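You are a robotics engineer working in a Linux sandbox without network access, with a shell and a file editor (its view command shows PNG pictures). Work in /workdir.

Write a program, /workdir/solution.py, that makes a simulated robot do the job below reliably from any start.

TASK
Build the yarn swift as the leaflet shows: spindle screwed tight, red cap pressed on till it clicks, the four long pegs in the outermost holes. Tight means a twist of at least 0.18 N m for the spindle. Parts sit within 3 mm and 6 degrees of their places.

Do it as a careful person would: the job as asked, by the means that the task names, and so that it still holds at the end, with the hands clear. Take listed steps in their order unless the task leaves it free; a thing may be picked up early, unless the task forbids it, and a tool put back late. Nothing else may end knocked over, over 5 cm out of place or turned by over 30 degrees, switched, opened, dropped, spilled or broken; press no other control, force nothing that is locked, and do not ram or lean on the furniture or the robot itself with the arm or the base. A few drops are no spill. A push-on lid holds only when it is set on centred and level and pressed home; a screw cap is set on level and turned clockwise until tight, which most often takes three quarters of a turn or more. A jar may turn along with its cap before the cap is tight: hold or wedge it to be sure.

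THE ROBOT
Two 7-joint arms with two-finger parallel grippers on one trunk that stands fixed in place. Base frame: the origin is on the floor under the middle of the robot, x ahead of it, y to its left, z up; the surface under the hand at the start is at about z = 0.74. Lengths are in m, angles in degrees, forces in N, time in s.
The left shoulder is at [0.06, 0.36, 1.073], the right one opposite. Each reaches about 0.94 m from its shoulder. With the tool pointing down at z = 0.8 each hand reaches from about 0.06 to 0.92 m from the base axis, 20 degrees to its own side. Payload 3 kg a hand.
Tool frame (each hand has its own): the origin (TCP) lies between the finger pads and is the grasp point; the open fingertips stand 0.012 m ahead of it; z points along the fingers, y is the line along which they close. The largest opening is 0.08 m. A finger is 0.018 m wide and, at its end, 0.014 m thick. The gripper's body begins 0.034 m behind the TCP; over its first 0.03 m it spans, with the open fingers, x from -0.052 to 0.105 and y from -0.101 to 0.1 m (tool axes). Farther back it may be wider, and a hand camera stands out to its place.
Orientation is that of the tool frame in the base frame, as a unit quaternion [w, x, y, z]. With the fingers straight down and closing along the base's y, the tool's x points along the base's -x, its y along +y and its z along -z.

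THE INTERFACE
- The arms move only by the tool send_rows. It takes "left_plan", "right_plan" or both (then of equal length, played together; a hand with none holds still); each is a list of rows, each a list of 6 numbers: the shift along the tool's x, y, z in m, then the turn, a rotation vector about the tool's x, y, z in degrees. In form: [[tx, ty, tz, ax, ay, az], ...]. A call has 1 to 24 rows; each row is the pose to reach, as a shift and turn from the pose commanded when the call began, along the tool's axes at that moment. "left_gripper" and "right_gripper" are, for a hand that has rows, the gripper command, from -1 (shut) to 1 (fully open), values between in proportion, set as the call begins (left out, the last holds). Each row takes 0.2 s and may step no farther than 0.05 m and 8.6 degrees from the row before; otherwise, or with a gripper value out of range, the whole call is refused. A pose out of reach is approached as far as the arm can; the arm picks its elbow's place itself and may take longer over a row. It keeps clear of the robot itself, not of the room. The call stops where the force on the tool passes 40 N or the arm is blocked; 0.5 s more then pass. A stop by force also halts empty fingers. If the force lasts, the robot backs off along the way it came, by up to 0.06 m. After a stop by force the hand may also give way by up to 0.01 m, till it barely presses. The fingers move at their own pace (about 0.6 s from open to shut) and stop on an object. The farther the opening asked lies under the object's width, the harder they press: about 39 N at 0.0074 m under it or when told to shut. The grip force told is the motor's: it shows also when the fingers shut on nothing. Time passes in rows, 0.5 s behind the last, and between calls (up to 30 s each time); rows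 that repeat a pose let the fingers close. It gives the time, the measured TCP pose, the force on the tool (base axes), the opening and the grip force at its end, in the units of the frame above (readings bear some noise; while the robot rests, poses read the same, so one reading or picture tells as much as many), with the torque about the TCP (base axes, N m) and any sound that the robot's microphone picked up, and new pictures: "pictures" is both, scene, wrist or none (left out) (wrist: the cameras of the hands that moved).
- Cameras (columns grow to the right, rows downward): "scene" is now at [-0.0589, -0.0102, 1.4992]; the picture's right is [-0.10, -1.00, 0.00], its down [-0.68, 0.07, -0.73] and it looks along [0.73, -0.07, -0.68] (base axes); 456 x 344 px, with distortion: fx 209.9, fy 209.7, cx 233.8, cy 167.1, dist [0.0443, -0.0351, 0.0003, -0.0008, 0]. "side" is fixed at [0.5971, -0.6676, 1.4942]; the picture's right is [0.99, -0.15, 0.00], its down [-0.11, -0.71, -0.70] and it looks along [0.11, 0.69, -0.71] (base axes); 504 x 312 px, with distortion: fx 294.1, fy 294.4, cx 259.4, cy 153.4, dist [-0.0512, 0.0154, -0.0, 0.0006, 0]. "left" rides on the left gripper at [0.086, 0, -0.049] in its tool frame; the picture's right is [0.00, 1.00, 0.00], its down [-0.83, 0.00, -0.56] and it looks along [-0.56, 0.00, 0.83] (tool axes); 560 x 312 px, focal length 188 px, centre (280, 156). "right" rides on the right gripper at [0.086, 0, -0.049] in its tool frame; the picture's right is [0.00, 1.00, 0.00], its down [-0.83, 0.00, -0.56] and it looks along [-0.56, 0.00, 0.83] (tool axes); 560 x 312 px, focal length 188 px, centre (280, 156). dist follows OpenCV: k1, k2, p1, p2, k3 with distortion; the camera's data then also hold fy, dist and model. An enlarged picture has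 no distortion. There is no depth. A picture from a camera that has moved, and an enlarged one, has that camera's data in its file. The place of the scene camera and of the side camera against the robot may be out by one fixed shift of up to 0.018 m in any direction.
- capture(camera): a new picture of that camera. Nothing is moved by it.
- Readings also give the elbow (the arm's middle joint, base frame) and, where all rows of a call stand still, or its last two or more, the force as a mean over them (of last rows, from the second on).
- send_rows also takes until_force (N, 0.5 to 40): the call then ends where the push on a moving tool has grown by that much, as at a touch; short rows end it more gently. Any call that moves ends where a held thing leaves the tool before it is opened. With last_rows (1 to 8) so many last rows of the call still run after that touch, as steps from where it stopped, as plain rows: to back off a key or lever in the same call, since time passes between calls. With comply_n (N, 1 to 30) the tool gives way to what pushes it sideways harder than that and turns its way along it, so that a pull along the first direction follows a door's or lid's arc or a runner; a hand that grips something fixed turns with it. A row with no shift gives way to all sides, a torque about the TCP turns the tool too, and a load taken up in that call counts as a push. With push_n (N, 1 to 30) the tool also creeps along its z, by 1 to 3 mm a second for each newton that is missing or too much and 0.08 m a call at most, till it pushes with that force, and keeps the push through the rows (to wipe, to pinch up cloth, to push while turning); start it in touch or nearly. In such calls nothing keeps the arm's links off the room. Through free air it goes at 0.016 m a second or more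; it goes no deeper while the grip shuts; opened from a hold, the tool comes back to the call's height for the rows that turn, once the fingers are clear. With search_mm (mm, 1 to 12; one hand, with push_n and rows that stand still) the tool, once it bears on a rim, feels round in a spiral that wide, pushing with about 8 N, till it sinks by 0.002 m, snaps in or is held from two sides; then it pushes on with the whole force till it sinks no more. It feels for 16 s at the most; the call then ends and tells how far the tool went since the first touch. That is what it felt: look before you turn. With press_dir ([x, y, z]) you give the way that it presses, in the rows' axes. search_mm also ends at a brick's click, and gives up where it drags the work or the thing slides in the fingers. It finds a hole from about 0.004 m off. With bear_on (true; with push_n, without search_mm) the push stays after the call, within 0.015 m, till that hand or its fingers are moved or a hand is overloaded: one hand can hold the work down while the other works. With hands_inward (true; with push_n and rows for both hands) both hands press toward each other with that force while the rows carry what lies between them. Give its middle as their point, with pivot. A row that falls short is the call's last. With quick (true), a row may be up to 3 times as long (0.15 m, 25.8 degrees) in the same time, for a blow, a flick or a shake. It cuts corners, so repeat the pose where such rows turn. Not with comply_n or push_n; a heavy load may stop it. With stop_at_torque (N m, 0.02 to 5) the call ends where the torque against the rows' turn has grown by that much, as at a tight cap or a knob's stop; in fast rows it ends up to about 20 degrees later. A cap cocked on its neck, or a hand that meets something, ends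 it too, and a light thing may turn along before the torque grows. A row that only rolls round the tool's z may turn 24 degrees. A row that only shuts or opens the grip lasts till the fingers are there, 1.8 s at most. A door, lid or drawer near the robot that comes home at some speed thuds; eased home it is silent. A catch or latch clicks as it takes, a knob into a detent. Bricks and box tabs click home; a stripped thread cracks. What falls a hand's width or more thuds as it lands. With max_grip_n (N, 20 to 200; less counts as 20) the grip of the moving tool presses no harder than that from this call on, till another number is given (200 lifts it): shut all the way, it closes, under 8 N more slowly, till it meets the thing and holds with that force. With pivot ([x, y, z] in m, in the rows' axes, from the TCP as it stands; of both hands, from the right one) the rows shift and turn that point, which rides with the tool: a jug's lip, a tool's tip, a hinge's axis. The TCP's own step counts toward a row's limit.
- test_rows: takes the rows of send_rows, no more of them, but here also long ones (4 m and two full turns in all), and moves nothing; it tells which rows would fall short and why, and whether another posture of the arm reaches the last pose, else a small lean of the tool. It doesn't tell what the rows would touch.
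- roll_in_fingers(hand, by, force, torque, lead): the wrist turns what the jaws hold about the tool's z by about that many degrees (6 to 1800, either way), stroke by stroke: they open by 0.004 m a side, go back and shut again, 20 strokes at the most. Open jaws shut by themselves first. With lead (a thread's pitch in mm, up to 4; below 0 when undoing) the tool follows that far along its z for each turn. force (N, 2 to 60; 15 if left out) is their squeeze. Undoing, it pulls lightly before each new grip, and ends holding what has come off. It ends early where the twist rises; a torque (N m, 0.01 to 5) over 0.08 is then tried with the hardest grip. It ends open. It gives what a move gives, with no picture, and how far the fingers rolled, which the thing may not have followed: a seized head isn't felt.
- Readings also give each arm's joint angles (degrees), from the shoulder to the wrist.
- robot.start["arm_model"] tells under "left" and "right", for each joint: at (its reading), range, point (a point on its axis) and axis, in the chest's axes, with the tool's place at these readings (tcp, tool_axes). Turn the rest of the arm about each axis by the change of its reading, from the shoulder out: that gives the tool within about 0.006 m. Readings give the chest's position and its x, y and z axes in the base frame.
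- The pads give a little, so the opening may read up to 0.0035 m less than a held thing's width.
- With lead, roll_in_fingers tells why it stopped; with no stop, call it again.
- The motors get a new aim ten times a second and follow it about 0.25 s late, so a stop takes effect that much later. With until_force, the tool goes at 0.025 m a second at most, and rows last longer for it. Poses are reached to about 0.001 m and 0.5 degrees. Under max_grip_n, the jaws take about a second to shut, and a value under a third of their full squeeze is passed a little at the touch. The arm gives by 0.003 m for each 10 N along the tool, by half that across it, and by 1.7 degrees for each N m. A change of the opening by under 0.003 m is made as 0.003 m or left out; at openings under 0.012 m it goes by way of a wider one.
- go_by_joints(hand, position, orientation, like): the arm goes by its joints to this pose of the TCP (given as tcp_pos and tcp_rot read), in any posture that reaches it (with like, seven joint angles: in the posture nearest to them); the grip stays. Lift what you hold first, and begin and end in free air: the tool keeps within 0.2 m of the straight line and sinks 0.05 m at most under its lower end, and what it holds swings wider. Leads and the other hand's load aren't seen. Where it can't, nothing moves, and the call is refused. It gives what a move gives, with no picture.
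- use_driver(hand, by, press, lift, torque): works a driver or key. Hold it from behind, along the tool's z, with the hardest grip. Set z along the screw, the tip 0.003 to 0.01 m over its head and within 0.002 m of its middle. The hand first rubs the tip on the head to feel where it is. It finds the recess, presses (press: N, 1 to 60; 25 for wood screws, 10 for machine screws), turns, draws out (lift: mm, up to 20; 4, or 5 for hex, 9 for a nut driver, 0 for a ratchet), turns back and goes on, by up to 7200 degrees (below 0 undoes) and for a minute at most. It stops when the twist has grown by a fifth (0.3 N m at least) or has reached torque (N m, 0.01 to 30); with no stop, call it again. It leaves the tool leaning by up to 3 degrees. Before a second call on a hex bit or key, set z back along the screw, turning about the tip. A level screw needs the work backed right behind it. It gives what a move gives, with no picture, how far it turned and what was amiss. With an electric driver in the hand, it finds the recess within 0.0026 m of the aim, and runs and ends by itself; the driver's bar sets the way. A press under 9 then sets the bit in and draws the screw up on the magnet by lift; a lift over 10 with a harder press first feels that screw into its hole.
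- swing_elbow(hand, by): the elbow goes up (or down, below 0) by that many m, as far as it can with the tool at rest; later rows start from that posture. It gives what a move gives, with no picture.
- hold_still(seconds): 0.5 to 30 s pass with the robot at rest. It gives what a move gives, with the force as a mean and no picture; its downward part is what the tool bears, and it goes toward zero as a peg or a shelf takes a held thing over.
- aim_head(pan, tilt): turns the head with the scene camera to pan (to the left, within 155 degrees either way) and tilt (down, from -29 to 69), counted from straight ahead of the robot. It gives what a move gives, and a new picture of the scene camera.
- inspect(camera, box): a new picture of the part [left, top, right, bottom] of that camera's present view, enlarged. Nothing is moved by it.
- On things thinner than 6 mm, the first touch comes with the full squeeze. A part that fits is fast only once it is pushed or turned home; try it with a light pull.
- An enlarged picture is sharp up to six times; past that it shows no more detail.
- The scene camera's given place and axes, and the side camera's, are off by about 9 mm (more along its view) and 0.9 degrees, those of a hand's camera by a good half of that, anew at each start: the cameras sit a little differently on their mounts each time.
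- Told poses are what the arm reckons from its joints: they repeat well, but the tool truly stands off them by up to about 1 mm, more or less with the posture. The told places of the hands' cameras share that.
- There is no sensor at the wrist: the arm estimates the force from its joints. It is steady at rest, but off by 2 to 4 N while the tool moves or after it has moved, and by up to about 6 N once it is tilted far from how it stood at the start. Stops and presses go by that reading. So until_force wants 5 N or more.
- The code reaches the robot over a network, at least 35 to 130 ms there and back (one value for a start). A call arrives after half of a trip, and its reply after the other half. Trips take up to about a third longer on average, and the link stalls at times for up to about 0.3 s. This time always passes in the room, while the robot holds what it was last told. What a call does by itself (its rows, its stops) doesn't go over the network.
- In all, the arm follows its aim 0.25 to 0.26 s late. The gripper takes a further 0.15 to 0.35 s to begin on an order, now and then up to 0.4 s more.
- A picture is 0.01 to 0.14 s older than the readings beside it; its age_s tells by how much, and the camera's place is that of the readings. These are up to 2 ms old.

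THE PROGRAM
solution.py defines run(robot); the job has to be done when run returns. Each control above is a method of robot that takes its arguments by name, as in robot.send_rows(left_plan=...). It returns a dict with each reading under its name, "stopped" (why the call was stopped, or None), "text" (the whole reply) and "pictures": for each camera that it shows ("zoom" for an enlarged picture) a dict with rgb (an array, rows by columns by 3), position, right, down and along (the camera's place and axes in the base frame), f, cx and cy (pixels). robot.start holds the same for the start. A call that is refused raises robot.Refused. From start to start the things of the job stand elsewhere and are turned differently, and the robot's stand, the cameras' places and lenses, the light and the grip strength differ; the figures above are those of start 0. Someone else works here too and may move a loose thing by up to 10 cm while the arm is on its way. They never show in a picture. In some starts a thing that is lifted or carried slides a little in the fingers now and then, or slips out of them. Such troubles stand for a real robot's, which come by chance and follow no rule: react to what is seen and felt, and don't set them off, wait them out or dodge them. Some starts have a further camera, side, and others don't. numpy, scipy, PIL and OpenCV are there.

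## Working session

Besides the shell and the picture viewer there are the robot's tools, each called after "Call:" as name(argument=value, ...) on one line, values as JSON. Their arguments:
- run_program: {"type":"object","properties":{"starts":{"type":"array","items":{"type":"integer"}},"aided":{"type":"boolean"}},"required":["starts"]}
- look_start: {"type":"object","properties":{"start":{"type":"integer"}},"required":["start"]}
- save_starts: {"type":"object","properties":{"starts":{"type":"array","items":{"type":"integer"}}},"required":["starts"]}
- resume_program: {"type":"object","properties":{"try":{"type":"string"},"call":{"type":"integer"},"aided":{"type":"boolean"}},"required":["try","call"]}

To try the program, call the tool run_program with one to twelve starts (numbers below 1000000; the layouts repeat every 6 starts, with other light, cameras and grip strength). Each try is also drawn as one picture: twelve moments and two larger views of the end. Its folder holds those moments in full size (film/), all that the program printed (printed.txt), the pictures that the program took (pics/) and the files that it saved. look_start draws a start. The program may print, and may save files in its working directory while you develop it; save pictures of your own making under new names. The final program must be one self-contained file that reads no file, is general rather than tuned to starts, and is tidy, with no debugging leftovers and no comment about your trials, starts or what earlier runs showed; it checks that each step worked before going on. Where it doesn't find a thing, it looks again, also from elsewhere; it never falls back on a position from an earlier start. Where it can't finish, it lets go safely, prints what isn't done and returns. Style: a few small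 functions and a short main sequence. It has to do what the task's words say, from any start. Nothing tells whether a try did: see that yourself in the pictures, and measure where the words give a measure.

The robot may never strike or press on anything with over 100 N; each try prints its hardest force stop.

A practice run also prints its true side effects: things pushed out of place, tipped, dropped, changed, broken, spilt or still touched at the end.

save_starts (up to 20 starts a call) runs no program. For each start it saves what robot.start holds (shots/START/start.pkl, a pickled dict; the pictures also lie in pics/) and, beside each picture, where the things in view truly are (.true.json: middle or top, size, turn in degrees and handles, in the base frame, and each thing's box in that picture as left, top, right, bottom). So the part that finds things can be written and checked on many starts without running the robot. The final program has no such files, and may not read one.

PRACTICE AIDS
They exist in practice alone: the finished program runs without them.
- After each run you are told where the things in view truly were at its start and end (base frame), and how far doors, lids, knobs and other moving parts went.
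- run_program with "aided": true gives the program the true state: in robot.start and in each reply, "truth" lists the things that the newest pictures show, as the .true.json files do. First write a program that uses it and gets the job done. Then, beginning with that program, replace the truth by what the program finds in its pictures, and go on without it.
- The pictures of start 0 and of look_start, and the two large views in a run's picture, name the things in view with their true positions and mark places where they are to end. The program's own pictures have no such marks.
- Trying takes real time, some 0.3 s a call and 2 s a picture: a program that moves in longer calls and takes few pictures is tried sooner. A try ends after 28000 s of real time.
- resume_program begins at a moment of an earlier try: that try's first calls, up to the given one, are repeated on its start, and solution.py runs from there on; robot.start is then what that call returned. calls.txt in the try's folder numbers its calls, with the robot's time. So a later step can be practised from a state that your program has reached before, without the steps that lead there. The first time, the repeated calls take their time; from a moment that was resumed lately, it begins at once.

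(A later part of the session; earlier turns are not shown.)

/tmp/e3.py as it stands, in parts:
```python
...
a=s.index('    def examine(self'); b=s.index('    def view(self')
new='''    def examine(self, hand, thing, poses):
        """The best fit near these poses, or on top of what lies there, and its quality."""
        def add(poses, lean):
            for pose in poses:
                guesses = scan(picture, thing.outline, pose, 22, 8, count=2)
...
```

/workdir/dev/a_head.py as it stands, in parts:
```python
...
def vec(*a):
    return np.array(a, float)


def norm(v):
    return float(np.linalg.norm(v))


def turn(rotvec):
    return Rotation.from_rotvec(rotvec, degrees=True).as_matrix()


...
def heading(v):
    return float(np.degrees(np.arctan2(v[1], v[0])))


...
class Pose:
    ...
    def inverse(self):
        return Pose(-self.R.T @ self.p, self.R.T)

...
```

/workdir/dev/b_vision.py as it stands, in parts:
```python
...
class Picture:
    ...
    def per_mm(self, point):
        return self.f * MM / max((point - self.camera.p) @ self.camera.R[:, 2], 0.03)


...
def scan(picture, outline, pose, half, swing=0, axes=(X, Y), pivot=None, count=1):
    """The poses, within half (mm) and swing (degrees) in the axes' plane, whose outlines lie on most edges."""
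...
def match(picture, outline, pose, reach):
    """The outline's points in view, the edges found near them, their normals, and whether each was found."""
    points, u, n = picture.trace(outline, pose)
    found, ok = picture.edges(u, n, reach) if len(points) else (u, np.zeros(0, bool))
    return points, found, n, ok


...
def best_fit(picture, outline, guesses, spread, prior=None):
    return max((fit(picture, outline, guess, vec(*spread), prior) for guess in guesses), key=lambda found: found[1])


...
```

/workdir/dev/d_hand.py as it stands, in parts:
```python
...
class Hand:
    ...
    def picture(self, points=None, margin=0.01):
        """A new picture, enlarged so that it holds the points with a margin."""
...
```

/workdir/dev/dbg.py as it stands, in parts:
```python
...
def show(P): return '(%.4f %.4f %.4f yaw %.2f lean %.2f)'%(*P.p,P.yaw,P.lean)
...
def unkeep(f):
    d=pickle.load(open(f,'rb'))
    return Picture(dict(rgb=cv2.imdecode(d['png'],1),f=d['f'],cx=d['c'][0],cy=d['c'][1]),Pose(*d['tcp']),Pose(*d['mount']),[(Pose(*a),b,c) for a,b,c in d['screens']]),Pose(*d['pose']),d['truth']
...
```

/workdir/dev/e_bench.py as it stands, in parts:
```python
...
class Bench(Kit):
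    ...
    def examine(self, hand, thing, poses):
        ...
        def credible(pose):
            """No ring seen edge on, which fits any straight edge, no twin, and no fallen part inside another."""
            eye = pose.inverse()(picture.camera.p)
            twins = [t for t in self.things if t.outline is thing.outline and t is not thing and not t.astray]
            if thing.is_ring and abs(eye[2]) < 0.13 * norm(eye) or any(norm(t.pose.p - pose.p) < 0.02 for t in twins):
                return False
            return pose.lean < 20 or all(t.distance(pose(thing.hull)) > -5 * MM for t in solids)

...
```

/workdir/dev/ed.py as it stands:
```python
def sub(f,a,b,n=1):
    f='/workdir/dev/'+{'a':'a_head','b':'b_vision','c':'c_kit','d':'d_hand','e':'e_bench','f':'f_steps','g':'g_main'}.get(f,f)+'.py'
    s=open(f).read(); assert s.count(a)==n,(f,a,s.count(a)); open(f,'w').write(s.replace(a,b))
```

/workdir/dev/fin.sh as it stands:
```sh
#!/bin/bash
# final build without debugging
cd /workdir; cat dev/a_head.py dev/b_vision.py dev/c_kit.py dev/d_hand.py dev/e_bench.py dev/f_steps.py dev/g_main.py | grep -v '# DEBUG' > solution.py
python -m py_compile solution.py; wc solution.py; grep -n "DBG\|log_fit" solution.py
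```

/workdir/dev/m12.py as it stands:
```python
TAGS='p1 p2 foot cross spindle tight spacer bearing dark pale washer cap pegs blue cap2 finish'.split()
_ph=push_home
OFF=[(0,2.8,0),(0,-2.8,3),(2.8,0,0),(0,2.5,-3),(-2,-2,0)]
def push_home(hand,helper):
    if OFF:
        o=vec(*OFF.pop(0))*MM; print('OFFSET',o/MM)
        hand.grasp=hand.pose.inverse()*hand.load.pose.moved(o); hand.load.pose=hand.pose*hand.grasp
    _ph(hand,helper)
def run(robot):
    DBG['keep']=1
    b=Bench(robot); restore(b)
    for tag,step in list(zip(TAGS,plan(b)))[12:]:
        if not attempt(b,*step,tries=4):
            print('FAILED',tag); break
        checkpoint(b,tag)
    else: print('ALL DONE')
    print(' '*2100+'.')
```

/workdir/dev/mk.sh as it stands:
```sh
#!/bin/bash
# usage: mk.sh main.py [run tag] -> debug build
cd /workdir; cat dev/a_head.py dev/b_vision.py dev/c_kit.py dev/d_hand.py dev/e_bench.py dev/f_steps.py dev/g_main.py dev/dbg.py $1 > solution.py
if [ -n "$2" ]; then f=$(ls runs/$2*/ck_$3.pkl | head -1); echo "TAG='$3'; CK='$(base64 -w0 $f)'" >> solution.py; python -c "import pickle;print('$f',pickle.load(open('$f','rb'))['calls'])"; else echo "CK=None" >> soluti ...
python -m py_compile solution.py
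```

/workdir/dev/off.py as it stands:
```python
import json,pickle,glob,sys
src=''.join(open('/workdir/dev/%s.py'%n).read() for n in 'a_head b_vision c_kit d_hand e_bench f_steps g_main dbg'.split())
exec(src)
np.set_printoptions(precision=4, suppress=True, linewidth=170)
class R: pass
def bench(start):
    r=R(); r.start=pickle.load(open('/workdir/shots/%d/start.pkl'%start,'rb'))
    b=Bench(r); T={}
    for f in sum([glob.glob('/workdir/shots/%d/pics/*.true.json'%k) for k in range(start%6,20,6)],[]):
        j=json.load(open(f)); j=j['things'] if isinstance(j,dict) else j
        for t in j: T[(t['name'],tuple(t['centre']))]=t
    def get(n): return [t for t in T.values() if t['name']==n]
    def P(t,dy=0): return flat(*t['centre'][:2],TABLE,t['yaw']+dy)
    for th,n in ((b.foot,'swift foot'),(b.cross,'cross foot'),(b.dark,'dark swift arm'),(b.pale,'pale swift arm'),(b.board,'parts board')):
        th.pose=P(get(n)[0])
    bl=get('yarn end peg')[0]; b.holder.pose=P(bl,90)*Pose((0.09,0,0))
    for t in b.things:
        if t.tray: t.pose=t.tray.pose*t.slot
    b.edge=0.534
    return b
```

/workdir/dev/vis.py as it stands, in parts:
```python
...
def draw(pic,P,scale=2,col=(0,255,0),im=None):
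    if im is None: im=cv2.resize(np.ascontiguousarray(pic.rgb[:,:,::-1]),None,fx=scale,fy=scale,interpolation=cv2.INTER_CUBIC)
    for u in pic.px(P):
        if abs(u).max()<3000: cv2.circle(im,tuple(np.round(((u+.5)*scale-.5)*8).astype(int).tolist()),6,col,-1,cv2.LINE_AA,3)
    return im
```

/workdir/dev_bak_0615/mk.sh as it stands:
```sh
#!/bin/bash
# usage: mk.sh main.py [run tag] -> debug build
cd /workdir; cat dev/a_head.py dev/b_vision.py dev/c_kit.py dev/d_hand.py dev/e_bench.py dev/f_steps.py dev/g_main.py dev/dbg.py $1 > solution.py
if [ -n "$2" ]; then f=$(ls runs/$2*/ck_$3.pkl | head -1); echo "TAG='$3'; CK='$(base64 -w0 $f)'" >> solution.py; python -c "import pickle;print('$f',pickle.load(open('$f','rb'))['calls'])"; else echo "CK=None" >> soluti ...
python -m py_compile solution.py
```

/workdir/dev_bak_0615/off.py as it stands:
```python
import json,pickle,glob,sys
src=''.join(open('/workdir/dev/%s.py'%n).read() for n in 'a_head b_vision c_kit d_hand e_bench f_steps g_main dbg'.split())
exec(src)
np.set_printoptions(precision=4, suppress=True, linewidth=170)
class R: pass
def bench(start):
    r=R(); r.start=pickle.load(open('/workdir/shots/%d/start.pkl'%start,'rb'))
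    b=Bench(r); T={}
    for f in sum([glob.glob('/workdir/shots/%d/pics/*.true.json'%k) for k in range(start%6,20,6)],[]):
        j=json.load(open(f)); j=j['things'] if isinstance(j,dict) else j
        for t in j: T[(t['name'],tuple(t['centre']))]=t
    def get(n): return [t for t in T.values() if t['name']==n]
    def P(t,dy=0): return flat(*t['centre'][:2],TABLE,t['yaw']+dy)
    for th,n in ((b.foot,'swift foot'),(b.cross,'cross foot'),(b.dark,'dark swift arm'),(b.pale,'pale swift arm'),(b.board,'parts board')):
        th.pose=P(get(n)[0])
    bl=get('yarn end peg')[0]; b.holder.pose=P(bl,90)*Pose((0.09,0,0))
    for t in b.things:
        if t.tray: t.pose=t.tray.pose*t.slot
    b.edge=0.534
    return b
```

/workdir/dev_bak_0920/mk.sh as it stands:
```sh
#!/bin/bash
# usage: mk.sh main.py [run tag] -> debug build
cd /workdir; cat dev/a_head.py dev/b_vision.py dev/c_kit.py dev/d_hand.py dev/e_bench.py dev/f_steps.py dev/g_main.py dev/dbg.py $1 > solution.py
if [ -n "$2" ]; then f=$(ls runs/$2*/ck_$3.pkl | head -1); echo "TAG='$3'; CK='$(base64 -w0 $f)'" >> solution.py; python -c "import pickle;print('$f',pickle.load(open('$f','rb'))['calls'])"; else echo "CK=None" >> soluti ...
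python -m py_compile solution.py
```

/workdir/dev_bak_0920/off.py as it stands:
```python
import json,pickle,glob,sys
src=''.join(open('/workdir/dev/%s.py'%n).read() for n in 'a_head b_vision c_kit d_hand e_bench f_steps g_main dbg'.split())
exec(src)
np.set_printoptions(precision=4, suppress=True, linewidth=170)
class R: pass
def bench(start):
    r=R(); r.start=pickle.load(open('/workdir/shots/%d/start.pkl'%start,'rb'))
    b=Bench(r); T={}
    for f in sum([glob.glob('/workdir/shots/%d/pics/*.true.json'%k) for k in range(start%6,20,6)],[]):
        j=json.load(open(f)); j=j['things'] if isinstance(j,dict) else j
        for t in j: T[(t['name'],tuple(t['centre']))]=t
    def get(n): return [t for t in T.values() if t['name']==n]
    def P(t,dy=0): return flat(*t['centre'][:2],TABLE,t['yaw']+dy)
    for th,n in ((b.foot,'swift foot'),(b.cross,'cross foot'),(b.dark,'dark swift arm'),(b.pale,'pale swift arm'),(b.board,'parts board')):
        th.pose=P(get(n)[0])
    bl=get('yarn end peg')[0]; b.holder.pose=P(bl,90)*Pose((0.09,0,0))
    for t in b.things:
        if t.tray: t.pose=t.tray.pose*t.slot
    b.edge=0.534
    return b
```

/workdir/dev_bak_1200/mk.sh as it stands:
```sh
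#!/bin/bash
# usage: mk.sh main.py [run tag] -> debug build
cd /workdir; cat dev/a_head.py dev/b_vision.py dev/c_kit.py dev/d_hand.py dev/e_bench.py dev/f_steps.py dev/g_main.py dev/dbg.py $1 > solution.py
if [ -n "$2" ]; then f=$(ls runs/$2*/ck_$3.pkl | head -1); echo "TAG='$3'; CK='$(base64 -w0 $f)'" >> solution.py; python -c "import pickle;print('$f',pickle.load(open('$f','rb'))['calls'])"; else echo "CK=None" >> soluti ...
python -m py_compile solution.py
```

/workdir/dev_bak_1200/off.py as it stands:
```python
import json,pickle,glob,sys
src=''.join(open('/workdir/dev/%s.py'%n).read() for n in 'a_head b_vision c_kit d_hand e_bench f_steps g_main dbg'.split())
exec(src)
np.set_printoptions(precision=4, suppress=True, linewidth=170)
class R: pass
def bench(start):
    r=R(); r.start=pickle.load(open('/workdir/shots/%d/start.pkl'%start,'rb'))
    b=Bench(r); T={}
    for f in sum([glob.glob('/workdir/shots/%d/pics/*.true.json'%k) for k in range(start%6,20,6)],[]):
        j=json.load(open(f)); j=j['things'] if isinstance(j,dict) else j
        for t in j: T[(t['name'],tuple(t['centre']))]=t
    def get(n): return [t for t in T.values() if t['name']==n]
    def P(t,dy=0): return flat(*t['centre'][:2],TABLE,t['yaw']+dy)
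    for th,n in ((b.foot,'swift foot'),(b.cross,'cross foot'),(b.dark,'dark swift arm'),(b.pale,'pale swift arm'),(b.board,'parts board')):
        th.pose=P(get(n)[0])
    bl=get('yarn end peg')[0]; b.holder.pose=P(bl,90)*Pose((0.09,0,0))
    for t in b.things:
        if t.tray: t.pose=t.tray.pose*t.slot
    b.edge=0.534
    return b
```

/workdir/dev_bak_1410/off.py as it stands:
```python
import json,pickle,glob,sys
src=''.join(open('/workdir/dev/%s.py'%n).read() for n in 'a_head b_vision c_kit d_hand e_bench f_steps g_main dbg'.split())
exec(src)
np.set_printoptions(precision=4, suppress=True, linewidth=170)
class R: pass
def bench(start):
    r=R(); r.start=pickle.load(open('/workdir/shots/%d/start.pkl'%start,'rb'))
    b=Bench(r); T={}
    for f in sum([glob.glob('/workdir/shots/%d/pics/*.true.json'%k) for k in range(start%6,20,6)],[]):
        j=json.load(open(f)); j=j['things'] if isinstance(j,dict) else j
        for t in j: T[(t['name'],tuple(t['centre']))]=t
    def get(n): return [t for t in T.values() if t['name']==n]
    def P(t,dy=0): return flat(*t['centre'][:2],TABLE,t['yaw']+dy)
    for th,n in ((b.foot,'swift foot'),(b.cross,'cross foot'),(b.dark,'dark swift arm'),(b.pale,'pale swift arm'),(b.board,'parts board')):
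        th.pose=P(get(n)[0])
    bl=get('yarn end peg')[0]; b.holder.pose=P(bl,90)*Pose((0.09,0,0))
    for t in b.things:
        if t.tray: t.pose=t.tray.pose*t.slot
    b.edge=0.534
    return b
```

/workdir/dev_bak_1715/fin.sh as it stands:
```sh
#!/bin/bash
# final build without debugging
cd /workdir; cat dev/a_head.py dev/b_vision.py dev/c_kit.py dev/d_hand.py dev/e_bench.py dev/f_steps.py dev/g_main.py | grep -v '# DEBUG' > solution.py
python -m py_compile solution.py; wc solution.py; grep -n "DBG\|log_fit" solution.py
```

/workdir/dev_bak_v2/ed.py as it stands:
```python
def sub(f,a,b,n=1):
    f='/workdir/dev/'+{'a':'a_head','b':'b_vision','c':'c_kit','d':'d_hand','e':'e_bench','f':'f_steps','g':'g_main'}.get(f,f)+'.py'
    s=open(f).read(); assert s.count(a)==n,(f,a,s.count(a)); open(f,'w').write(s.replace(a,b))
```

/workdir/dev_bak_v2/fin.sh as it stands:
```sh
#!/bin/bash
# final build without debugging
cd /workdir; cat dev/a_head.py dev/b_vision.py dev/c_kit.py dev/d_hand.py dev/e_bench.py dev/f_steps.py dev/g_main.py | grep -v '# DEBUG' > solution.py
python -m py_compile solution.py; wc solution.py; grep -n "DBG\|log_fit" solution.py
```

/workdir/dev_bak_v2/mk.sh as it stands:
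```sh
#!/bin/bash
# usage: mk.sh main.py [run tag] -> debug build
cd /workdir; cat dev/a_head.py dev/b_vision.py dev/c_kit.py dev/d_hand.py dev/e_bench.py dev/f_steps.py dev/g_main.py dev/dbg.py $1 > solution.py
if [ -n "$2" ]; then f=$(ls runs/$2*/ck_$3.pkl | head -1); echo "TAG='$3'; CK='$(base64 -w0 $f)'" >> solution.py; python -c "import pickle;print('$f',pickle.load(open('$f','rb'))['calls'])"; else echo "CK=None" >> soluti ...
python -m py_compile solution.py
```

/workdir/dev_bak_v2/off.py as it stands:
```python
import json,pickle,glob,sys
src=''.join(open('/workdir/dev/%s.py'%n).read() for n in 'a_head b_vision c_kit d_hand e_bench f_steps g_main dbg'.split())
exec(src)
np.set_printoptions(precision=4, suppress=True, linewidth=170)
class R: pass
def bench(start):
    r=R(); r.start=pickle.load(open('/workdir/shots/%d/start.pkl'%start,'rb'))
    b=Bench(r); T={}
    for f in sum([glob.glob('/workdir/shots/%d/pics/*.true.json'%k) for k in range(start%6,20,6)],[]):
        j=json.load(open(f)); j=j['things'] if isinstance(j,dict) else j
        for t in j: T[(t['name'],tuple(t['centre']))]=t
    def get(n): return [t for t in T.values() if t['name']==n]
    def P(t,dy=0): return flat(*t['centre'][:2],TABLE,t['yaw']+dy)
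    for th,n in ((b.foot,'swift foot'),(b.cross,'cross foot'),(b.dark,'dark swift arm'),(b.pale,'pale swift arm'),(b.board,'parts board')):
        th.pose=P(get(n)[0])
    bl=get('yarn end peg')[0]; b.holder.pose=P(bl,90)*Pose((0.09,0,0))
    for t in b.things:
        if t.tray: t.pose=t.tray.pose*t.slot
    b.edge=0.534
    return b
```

View /workdir/pics/a.png

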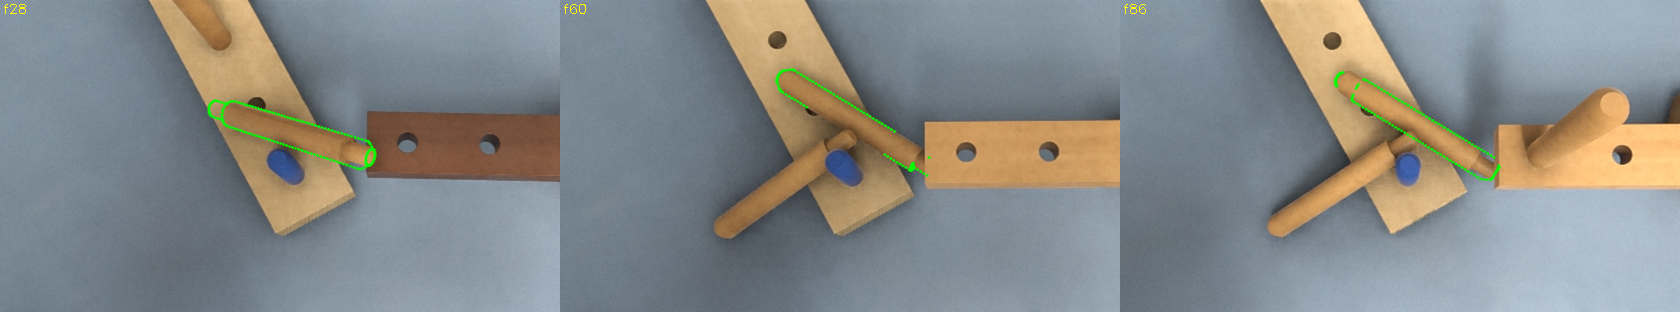

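```bash
cd /workdir; cat > dev/t_flip2.py <<'E'
exec(open('/workdir/dev/off.py').read())
b=bench(1); th=b.pegs[0]
import re
ims=[]
def L(run):
    o=[]
    for l in open('/workdir/runs/%s/printed.txt'%run):
        m=re.match(r'  fit (\d+) skein peg . q=(\S+) \((\S+) (\S+) (\S+) yaw (\S+) lean (\S+)\)',l)
        if m and float(m[2])>0.6 and float(m[7])>45: o.append((run,int(m[1]),vec(*map(float,m.groups()[2:5]))))
    return o
for run,n,p in L('078_start55')+L('077_start55'):
    pic,pose,T=unkeep('/workdir/runs/%s/fit%03d.pkl'%(run,n))
    t=min([t for t in T if t['name']=='skein peg' and t['tilt']>20],key=lambda t:norm(vec(*t['centre'])-p))
    c=vec(*t['centre']); d=(c-p)/norm(c-p)
    P=Pose(c-d*0.052,turn(Z*heading(d))@turn(Y*np.degrees(np.arccos(d[2]))))
    out=[]
    for way in (P,P*Pose(Z*0.104,turn(X*180))):
        q,s=best_fit(pic,th.outline,[way],(9,9,2,12,12,3))
        out.append('%.2f/%.2f lean %.0f'%(s,DBG['old'],q.lean))
        if run[:3]=='078': ims.append(draw(pic,th.outline,q,2))
    print(run,n,'scale %.1f'%pic.per_mm(c),out,t['tilt'])
cv2.imwrite('/workdir/pics/a.png',np.vstack([np.hstack([i[100:520,300:900] for i in ims[k:k+2]]) for k in (0,4)]))
E
python dev/t_flip2.py
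```

```text
078_start55 28 scale 1.9 ['0.24/0.54 lean 73', '0.37/0.59 lean 109'] 118
078_start55 60 scale 1.8 ['0.50/0.57 lean 88', '0.35/0.48 lean 76'] 90
078_start55 86 scale 1.8 ['0.56/0.66 lean 87', '0.84/0.88 lean 91'] 90
077_start55 16 scale 1.6 ['0.00/0.00 lean 86', '0.00/0.00 lean 94'] 90
077_start55 19 scale 1.8 ['0.74/0.78 lean 91', '0.48/0.53 lean 89'] 90
077_start55 42 scale 2.3 ['0.77/0.79 lean 91', '0.59/0.62 lean 93'] 90
077_start55 44 scale 2.4 ['0.78/0.90 lean 91', '0.58/0.75 lean 89'] 90
077_start55 45 scale 2.1 ['0.94/0.96 lean 91', '0.67/0.79 lean 91'] 90
077_start55 50 scale 2.2 ['0.95/0.99 lean 90', '0.66/0.79 lean 93'] 90
077_start55 51 scale 2.1 ['0.89/0.98 lean 90', '0.59/0.75 lean 92'] 90
077_start55 63 scale 2.3 ['0.96/0.99 lean 91', '0.44/0.67 lean 92'] 90
077_start55 64 scale 4.2 ['0.71/0.89 lean 88', '0.59/0.74 lean 92'] 90
077_start55 66 scale 2.2 ['0.94/0.99 lean 90', '0.72/0.82 lean 94'] 90
077_start55 67 scale 2.1 ['0.96/0.98 lean 91', '0.57/0.73 lean 91'] 90
077_start55 69 scale 2.3 ['0.89/0.98 lean 91', '0.55/0.73 lean 91'] 90
077_start55 70 scale 2.1 ['0.95/0.97 lean 91', '0.58/0.76 lean 91'] 90
077_start55 78 scale 2.6 ['0.46/0.62 lean 90', '0.34/0.42 lean 92'] 90
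077_start55 79 scale 2.1 ['0.89/0.97 lean 91', '0.50/0.75 lean 89'] 90
```

View /workdir/pics/a.png

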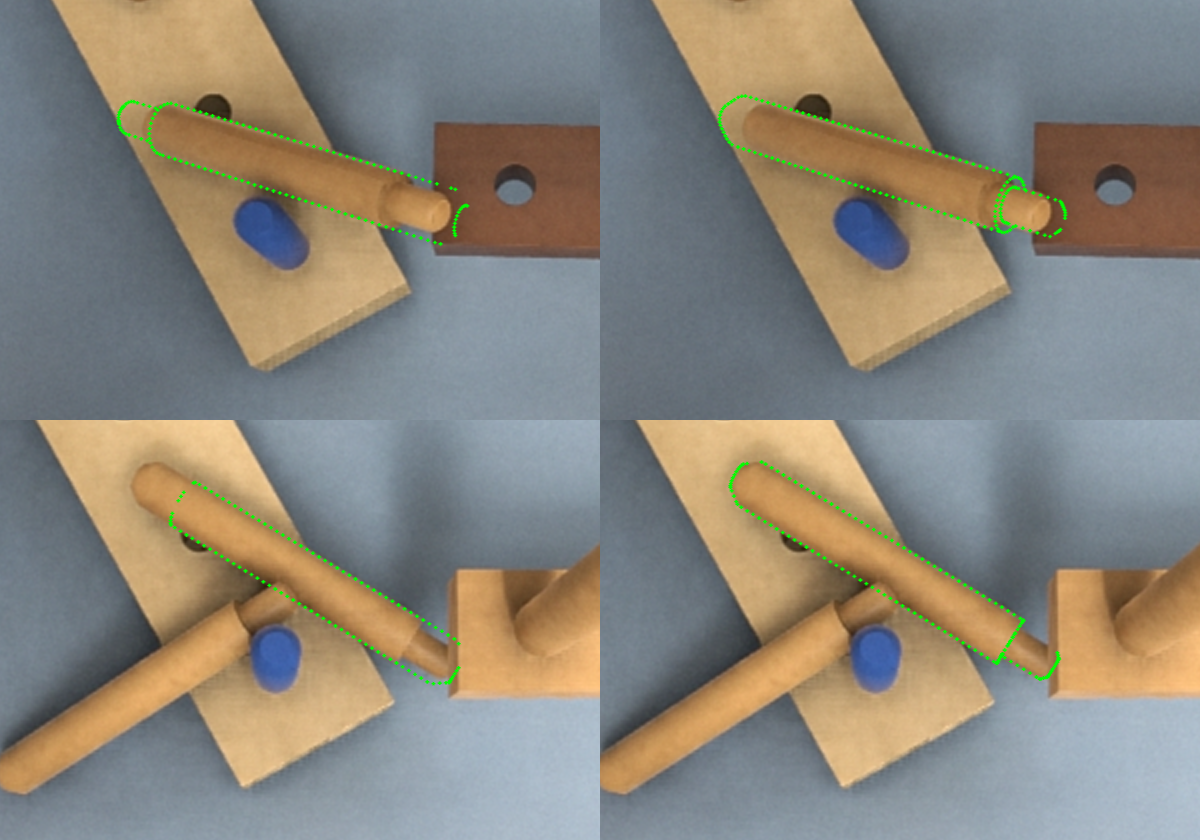

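```bash
cd /workdir; python - <<'E'
exec(open('/workdir/dev/ed.py').read())
sub('e','''            eye = pose.inverse()(picture.camera.p)
            twins = [t for t in self.things if t.outline is thing.outline and t is not thing and not t.astray]
            if thing.is_ring and abs(eye[2]) < 0.13 * norm(eye) or any(norm(t.pose.p - pose.p) < 0.02 for t in twins):
                return False
''','''            eye, middle = pose.inverse()(picture.camera.p), pose(Z * thing.size[2] / 2)
            twins = [t for t in self.things if t.outline is thing.outline and t is not thing and not t.astray]
            if thing.is_ring and abs(eye[2]) < 0.13 * norm(eye) or any(norm(t.middle - middle) < 0.02 for t in twins):
                return False
''')
E
cat > dev/t_flip3.py <<'E'
exec(open('/workdir/dev/off.py').read())
b=bench(1); th=b.pegs[0]
pic,pose,T=unkeep('/workdir/runs/078_start55/fit028.pkl')
ims=[]
for lean in (105,112,118,124):
    R=turn(Z*68.5)@turn(Y*lean); P=Pose(vec(0.698,0.25,0.789)-R[:,2]*0.052,R)
    g=scan(pic,th.outline,P,22,8,count=2)
    q,s=best_fit(pic,th.outline,g,(9,9,2,12,12,3)); print(lean,'%.2f/%.2f'%(s,DBG['old']),show(q),q(Z*0.052)); ims.append(draw(pic,th.outline,q,2))
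cv2.imwrite('/workdir/pics/a.png',np.vstack([np.hstack([i[150:420,350:850] for i in ims[k:k+2]]) for k in (0,2)]))
E
python dev/t_flip3.py
```

```text
105 0.64/0.47 (0.6787 0.1960 0.8041 yaw -112.62 lean 105.77) [0.6962 0.2429 0.7899]
112 0.65/0.38 (0.6811 0.2082 0.8112 yaw -109.98 lean 112.70) [0.699  0.2527 0.7911]
118 0.82/0.85 (0.6802 0.2082 0.8157 yaw -113.22 lean 118.32) [0.6983 0.2503 0.7911]
124 0.79/0.40 (0.6796 0.2080 0.8185 yaw -120.72 lean 118.85) [0.6977 0.2498 0.7934]
```

View /workdir/pics/a.png

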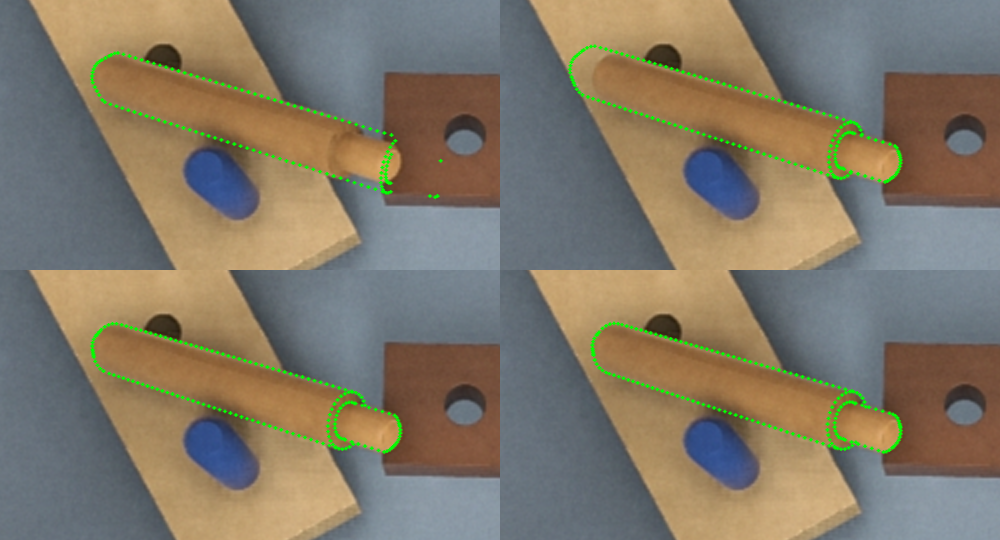

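```bash
cd /workdir; sed -i 's/^OFF=.*/OFF=[(0,2.8,0),(0,0,0),(0,-2.8,3),(0,0,0),(0,2.5,-3),(0,0,0),(0,0,0),(0,-2.5,2)]/; s/tries=4/tries=6/' dev/m12.py; dev/mk.sh dev/m12.py 076 cap
```

```text
runs/076_start55/ck_cap.pkl 457
```

Call:
resume_program(try="076_start55", call=457, aided=true)

```text
start 55: the program ran to its end; ended at 1860 s after 678 calls; force stops 0; side effects: none; picture: runs/079_start55/film.png
truly, at the start (base frame, m): swift foot middle [0.769, -0.037, 0.75], turned -95.0 degrees; cross foot middle [0.809, 0.166, 0.75], turned -3.0 degrees; spacer ring middle [0.865, -0.287, 0.777], turned -89.0 degrees; bearing washer middle [0.866, -0.352, 0.774], turned -89.0 degrees; top washer middle [0.867, -0.407, 0.774], turned -89.0 degrees; dark swift arm middle [0.681, -0.121, 0.748], turned -96.0 degrees; pale swift arm middle [0.571, -0.049, 0.748], turned -89.0 degrees; skein peg middle [0.721, 0.277, 0.798], turned -61.0 degrees; skein peg middle [0.76, 0.299, 0.798], turned -61.0 degrees; skein peg middle [0.8, 0.321, 0.798], turned -61.0 degrees; skein peg middle [0.839, 0.343, 0.798], turned -61.0 degrees; yarn end peg middle [0.682, 0.255, 0.773], turned -61.0 degrees; spindle middle [0.795, -0.303, 0.786], turned -89.0 degrees; spindle cap middle [0.797, -0.383, 0.776], turned -89.0 degrees; peg holder middle [0.76, 0.299, 0.75], turned -61.0 degrees; parts board middle [0.831, -0.342, 0.758], turned -89.0 degrees
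truly, at the end (base frame, m): swift foot middle [0.683, -0.018, 0.75], turned -104.0 degrees; cross foot middle [0.684, -0.018, 0.75], turned -14.0 degrees; top washer middle [0.683, -0.017, 0.809], turned -89.0 degrees; dark swift arm middle [0.683, -0.017, 0.799], turned -60.0 degrees; pale swift arm middle [0.683, -0.017, 0.799], turned 31.0 degrees; skein peg middle [0.577, 0.165, 0.845], turned 58.0 degrees; skein peg middle [0.503, -0.125, 0.845], turned 150.0 degrees; skein peg middle [0.863, 0.091, 0.845], turned 176.0 degrees; skein peg middle [0.789, -0.198, 0.845], turned -122.0 degrees; yarn end peg middle [0.747, 0.021, 0.82], turned -71.0 degrees; spindle cap middle [0.683, -0.018, 0.825], turned -82.0 degrees; peg holder middle [0.761, 0.299, 0.75], turned -61.0 degrees; leaflet middle [1.076, 0.067, 0.873], turned -89.0 degrees
0.6799 0.0566 0.7926 yaw 79.98 lean 2.82) true [0.681, 0.057] bot 0.793 yaw -10.0 tilt 2
CHECKPOINT blue 1123
CHECKPOINT cap2 1123
  fit 94 dark arm q=0.95 (0.6840 -0.0172 0.7909 yaw -177.57 lean 0.25) true [0.683, -0.018] bot 0.791 yaw 2.0 tilt 0
  fit 95 dark arm q=0.88 (0.6837 -0.0171 0.7905 yaw 120.50 lean 0.03) true [0.683, -0.017] bot 0.791 yaw -60.0 tilt 0
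CHECKPOINT finish 1135
ALL DONE
                                                                                                                                                                                                                                                                                                                                                                                                                                                                                                                                                                                                                                                                                                                                                                                                                                                                                                                                                                                                                                                                                                                                                                                                                                                                                                                                                                                                                                                                                                                                                                                                                                                                                                                                                                                                                                                                                                                                                                                                                                                                                                                                                                                    .
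```

```bash
cd /workdir; cp cand_v2.py solution.py; grep -v "q=0.[0-4].*find" runs/079_start55/printed.txt | grep -v " arm q=\|holder q\|board q" | cut -c1-150 | head -70
```

```text
  fit 4 skein peg 1 q=0.75 (0.7202 0.2765 0.7458 yaw 29.23 lean 0.49) true [0.721, 0.277] bot 0.746 yaw -61.0 tilt 0
  fit 5 held skein peg 1 q=0.77 (0.6876 0.1657 0.8368 yaw 129.83 lean 0.45) true [0.688, 0.166] bot 0.837 yaw 38.0 tilt 0
  fit 6 held skein peg 1 q=0.70 (0.6877 0.1649 0.8173 yaw 130.07 lean 0.50) true [0.687, 0.165] bot 0.817 yaw 38.0 tilt 0
OFFSET [0.  2.8 0. ]
   push 19:0 17:1 14:1 13:5 12:9 12:13
skein pegs: the skein peg 1 does not go into its hole
CHECKPOINT trouble513 513
  fit 16 held skein peg 1 q=0.79 (0.6853 0.1631 0.8354 yaw 120.03 lean 1.45) true [0.685, 0.163] bot 0.835 yaw 27.0 tilt 1
  fit 17 held skein peg 1 q=0.71 (0.6856 0.1629 0.8167 yaw 120.02 lean 0.60) true [0.686, 0.164] bot 0.816 yaw 27.0 tilt 0
OFFSET [0. 0. 0.]
   push 19:0 16:-1 13:0 12:2 10:5 10:10 8:13 7:13 4:10 2:9 -1:11 -1:14 -2:19
  fit 19 skein peg 1 q=0.90 (0.6858 0.1912 0.7945 yaw 120.00 lean 0.22) true [0.686, 0.191] bot 0.793 yaw 28.0 tilt 1
  fit 23 skein peg 2 q=0.85 (0.7605 0.2985 0.7459 yaw 31.13 lean 0.08) true [0.76, 0.299] bot 0.746 yaw -61.0 tilt 0
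  fit 24 held skein peg 2 q=0.76 (0.6834 0.1645 0.8377 yaw 120.20 lean 0.55) true [0.683, 0.165] bot 0.838 yaw 29.0 tilt 0
  fit 25 held skein peg 2 q=0.80 (0.6826 0.1649 0.8176 yaw 119.72 lean 0.35) true [0.682, 0.166] bot 0.818 yaw 29.0 tilt 1
OFFSET [ 0.  -2.8  3. ]
   push 22:0 19:0 17:-0 15:3 14:7 14:11
skein pegs: the skein peg 2 does not go into its hole
CHECKPOINT trouble638 638
  fit 27 held skein peg 2 q=0.30 (0.7649 0.2991 0.7836 yaw 31.13 lean 1.64) true [0.8, 0.321] bot 0.746 yaw -61.0 tilt 0
  fit 28 held skein peg 2 q=0.77 (0.7640 0.2991 0.7825 yaw 31.14 lean 0.69) true [0.8, 0.321] bot 0.746 yaw -61.0 tilt 0 wide
   eased 0 20.9:0 19.8:1 18.8:2 18.7:1 17.4:2 16.3:1 16.5:1 15.5:2 14.2:3 13.2:2 12.7:2 11.8:2 11.8:1 10.7:0 9.5:1 8.6:2 7.2:0 5.0:-1 2.8:1 0.7:1
  fit 33 skein peg 2 q=0.79 (0.7606 0.2999 0.7479 yaw 13.97 lean 0.34) true [0.761, 0.299] bot 0.746 yaw -59.0 tilt 0 find
  fit 35 skein peg 2 q=0.84 (0.7604 0.2984 0.7458 yaw -1.87 lean 0.11) true [0.761, 0.299] bot 0.746 yaw -59.0 tilt 0
  fit 36 held skein peg 2 q=0.77 (0.6794 0.1658 0.8368 yaw 90.28 lean 0.69) true [0.679, 0.166] bot 0.837 yaw 32.0 tilt 0
  fit 37 held skein peg 2 q=0.80 (0.6790 0.1655 0.8184 yaw 89.79 lean 0.21) true [0.679, 0.166] bot 0.818 yaw 31.0 tilt 0
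OFFSET [0. 0. 0.]
   push 18:0 16:-0 13:1 11:1 9:4 8:6 6:9 4:10 1:8 -0:8 -2:10 -3:15 -3:19
  fit 39 skein peg 2 q=0.87 (0.6796 0.1909 0.7923 yaw 90.00 lean 0.70) true [0.68, 0.191] bot 0.792 yaw 30.0 tilt 1
  fit 42 skein peg 1 q=0.92 (0.6839 -0.2279 0.7937 yaw -59.59 lean 0.31) true [0.684, -0.227] bot 0.792 yaw -152.0 tilt 1
  fit 43 skein peg 3 q=0.92 (0.8002 0.3206 0.7459 yaw 25.86 lean 0.05) true [0.8, 0.321] bot 0.746 yaw -61.0 tilt 0
  fit 44 held skein peg 3 q=0.76 (0.6833 0.1658 0.8369 yaw 119.86 lean 0.43) true [0.683, 0.166] bot 0.836 yaw 33.0 tilt 0
  fit 45 held skein peg 3 q=0.61 (0.6841 0.1658 0.8167 yaw 120.34 lean 0.53) true [0.684, 0.165] bot 0.816 yaw 33.0 tilt 1
OFFSET [ 0.   2.5 -3. ]
   push 15:0 13:0 11:2 10:3 8:6 8:12 7:17 7:20 2:19 1:23 -3:16 -5:18
   #812 t=1356 l p=[0.6824 0.1881 0.8845] F=[ 0.6 -1.   2.8] T=[0.01, 0.07, -0.32] op=0.0257 {} ['heard: thud']
  fit 47 skein peg 3 q=0.06 (0.6808 0.1854 0.7933 yaw 120.00 lean 0.26) true [0.628, 0.366] bot 0.740 yaw -166.0 tilt 90
skein pegs: the skein peg 3 is not seen where it should be
CHECKPOINT trouble814 814
  fit 60 skein peg 3 q=0.98 (0.6171 0.4166 0.7486 yaw -76.12 lean 89.83) true [0.628, 0.366] bot 0.740 yaw -166.0 tilt 90 find
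  fit 61 skein peg 1 q=0.93 (0.6857 -0.2284 0.7941 yaw -58.89 lean 0.84) true [0.686, -0.228] bot 0.792 yaw -151.0 tilt 1
  fit 62 skein peg 4 q=0.90 (0.8394 0.3420 0.7458 yaw 31.95 lean 0.09) true [0.839, 0.343] bot 0.746 yaw -61.0 tilt 0
  fit 63 held skein peg 4 q=0.69 (0.6810 0.1679 0.8372 yaw 119.95 lean 0.92) true [0.681, 0.166] bot 0.837 yaw 28.0 tilt 0
  fit 64 held skein peg 4 q=0.59 (0.6804 0.1624 0.8161 yaw 119.95 lean 1.40) true [0.681, 0.163] bot 0.816 yaw 28.0 tilt 1
OFFSET [0. 0. 0.]
   push 20:0 17:-0 14:2 12:2 11:5 9:7 6:6 4:6 2:6 -1:7 -2:9 -2:11 -3:14 -3:20
  fit 66 skein peg 4 q=0.89 (0.6797 0.1923 0.7951 yaw 120.01 lean 1.25) true [0.679, 0.19] bot 0.793 yaw 29.0 tilt 2
  fit 67 skein peg 3 q=0.84 (0.6162 0.4163 0.7472 yaw 103.75 lean 90.08) true [0.628, 0.366] bot 0.740 yaw -166.0 tilt 90
  fit 68 held skein peg 3 q=0.84 (0.5969 0.3152 0.7628 yaw -154.84 lean 90.52) true [0.624, 0.361] bot 0.754 yaw -29.0 tilt 90
  fit 69 skein peg 3 q=0.78 (0.5943 0.3177 0.7474 yaw -121.25 lean 90.05) true [0.621, 0.363] bot 0.737 yaw -31.0 tilt 90
  fit 70 skein peg 3 q=0.95 (0.5941 0.3174 0.7472 yaw -121.34 lean 90.01) true [0.621, 0.363] bot 0.737 yaw -31.0 tilt 90
  fit 71 held skein peg 3 q=0.96 (0.5946 0.3161 0.7754 yaw -89.16 lean 90.81) true [0.621, 0.362] bot 0.764 yaw -30.0 tilt 90
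  fit 72 held skein peg 3 q=0.89 (0.6244 0.3603 0.7701 yaw -45.24 lean 4.56) true [0.627, 0.358] bot 0.769 yaw -81.0 tilt 4
  fit 75 skein peg 2 q=0.85 (0.6832 -0.2275 0.7932 yaw -90.89 lean 0.65) true [0.684, -0.227] bot 0.793 yaw -151.0 tilt 1
  fit 76 held skein peg 3 q=0.73 (0.6833 0.1651 0.8387 yaw -90.09 lean 0.21) true [0.683, 0.166] bot 0.838 yaw -126.0 tilt 0
  fit 77 held skein peg 3 q=0.63 (0.6841 0.1639 0.8157 yaw -90.25 lean 0.37) true [0.684, 0.165] bot 0.817 yaw -126.0 tilt 0
OFFSET [0. 0. 0.]
   push 19:0 17:-2 14:-3 11:-3 10:-0 9:4 8:6 6:8 5:9 3:9 1:12 -2:9 -3:11 -6:11 -7:13 -10:12
  fit 79 skein peg 3 q=0.92 (0.6815 0.1912 0.7929 yaw -90.00 lean 0.28) true [0.682, 0.192] bot 0.793 yaw -125.0 tilt 0
CHECKPOINT pegs 1014
  fit 80 skein peg 2 q=0.86 (0.6855 -0.2283 0.7932 yaw -90.33 lean 0.22) true [0.685, -0.228] bot 0.793 yaw -150.0 tilt 0
  fit 81 yarn end peg q=0.71 (0.6821 0.2545 0.7457 yaw 29.93 lean 0.67) true [0.682, 0.255] bot 0.746 yaw -61.0 tilt 0
  fit 82 held yarn end peg q=0.80 (0.6846 0.0313 0.8386 yaw 79.80 lean 2.23) true [0.685, 0.032] bot 0.838 yaw -10.0 tilt 1
  fit 83 held yarn end peg q=0.78 (0.6833 0.0300 0.8170 yaw 79.83 lean 0.50) true [0.684, 0.03] bot 0.816 yaw -10.0 tilt 2
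OFFSET [ 0.  -2.5  2. ]
   push 21:0 19:-1 16:-1 16:2 15:8 15:10
yarn end peg: the yarn end peg does not go into its hole
CHECKPOINT trouble1054 1054
  fit 88 skein peg 2 q=0.85 (0.6878 -0.2279 0.7931 yaw -89.91 lean 0.36) true [0.688, -0.228] bot 0.793 yaw -150.0 tilt 0
  fit 89 held yarn end peg q=0.75 (0.6846 0.0337 0.8359 yaw 80.23 lean 0.20) true [0.685, 0.034] bot 0.835 yaw -10.0 tilt 1
```

```bash
cd /workdir; dev/fin.sh; awk 'length>120' solution.py | wc -l; cp solution.py cand_v3.py; md5sum solution.py; diff cand_v2.py cand_v3.py | grep -c '^[<>]'
```

```text
 1655 10014 77867 solution.py
0
b5be56f86942235278ca97ff53f43ac8  solution.py
46
```

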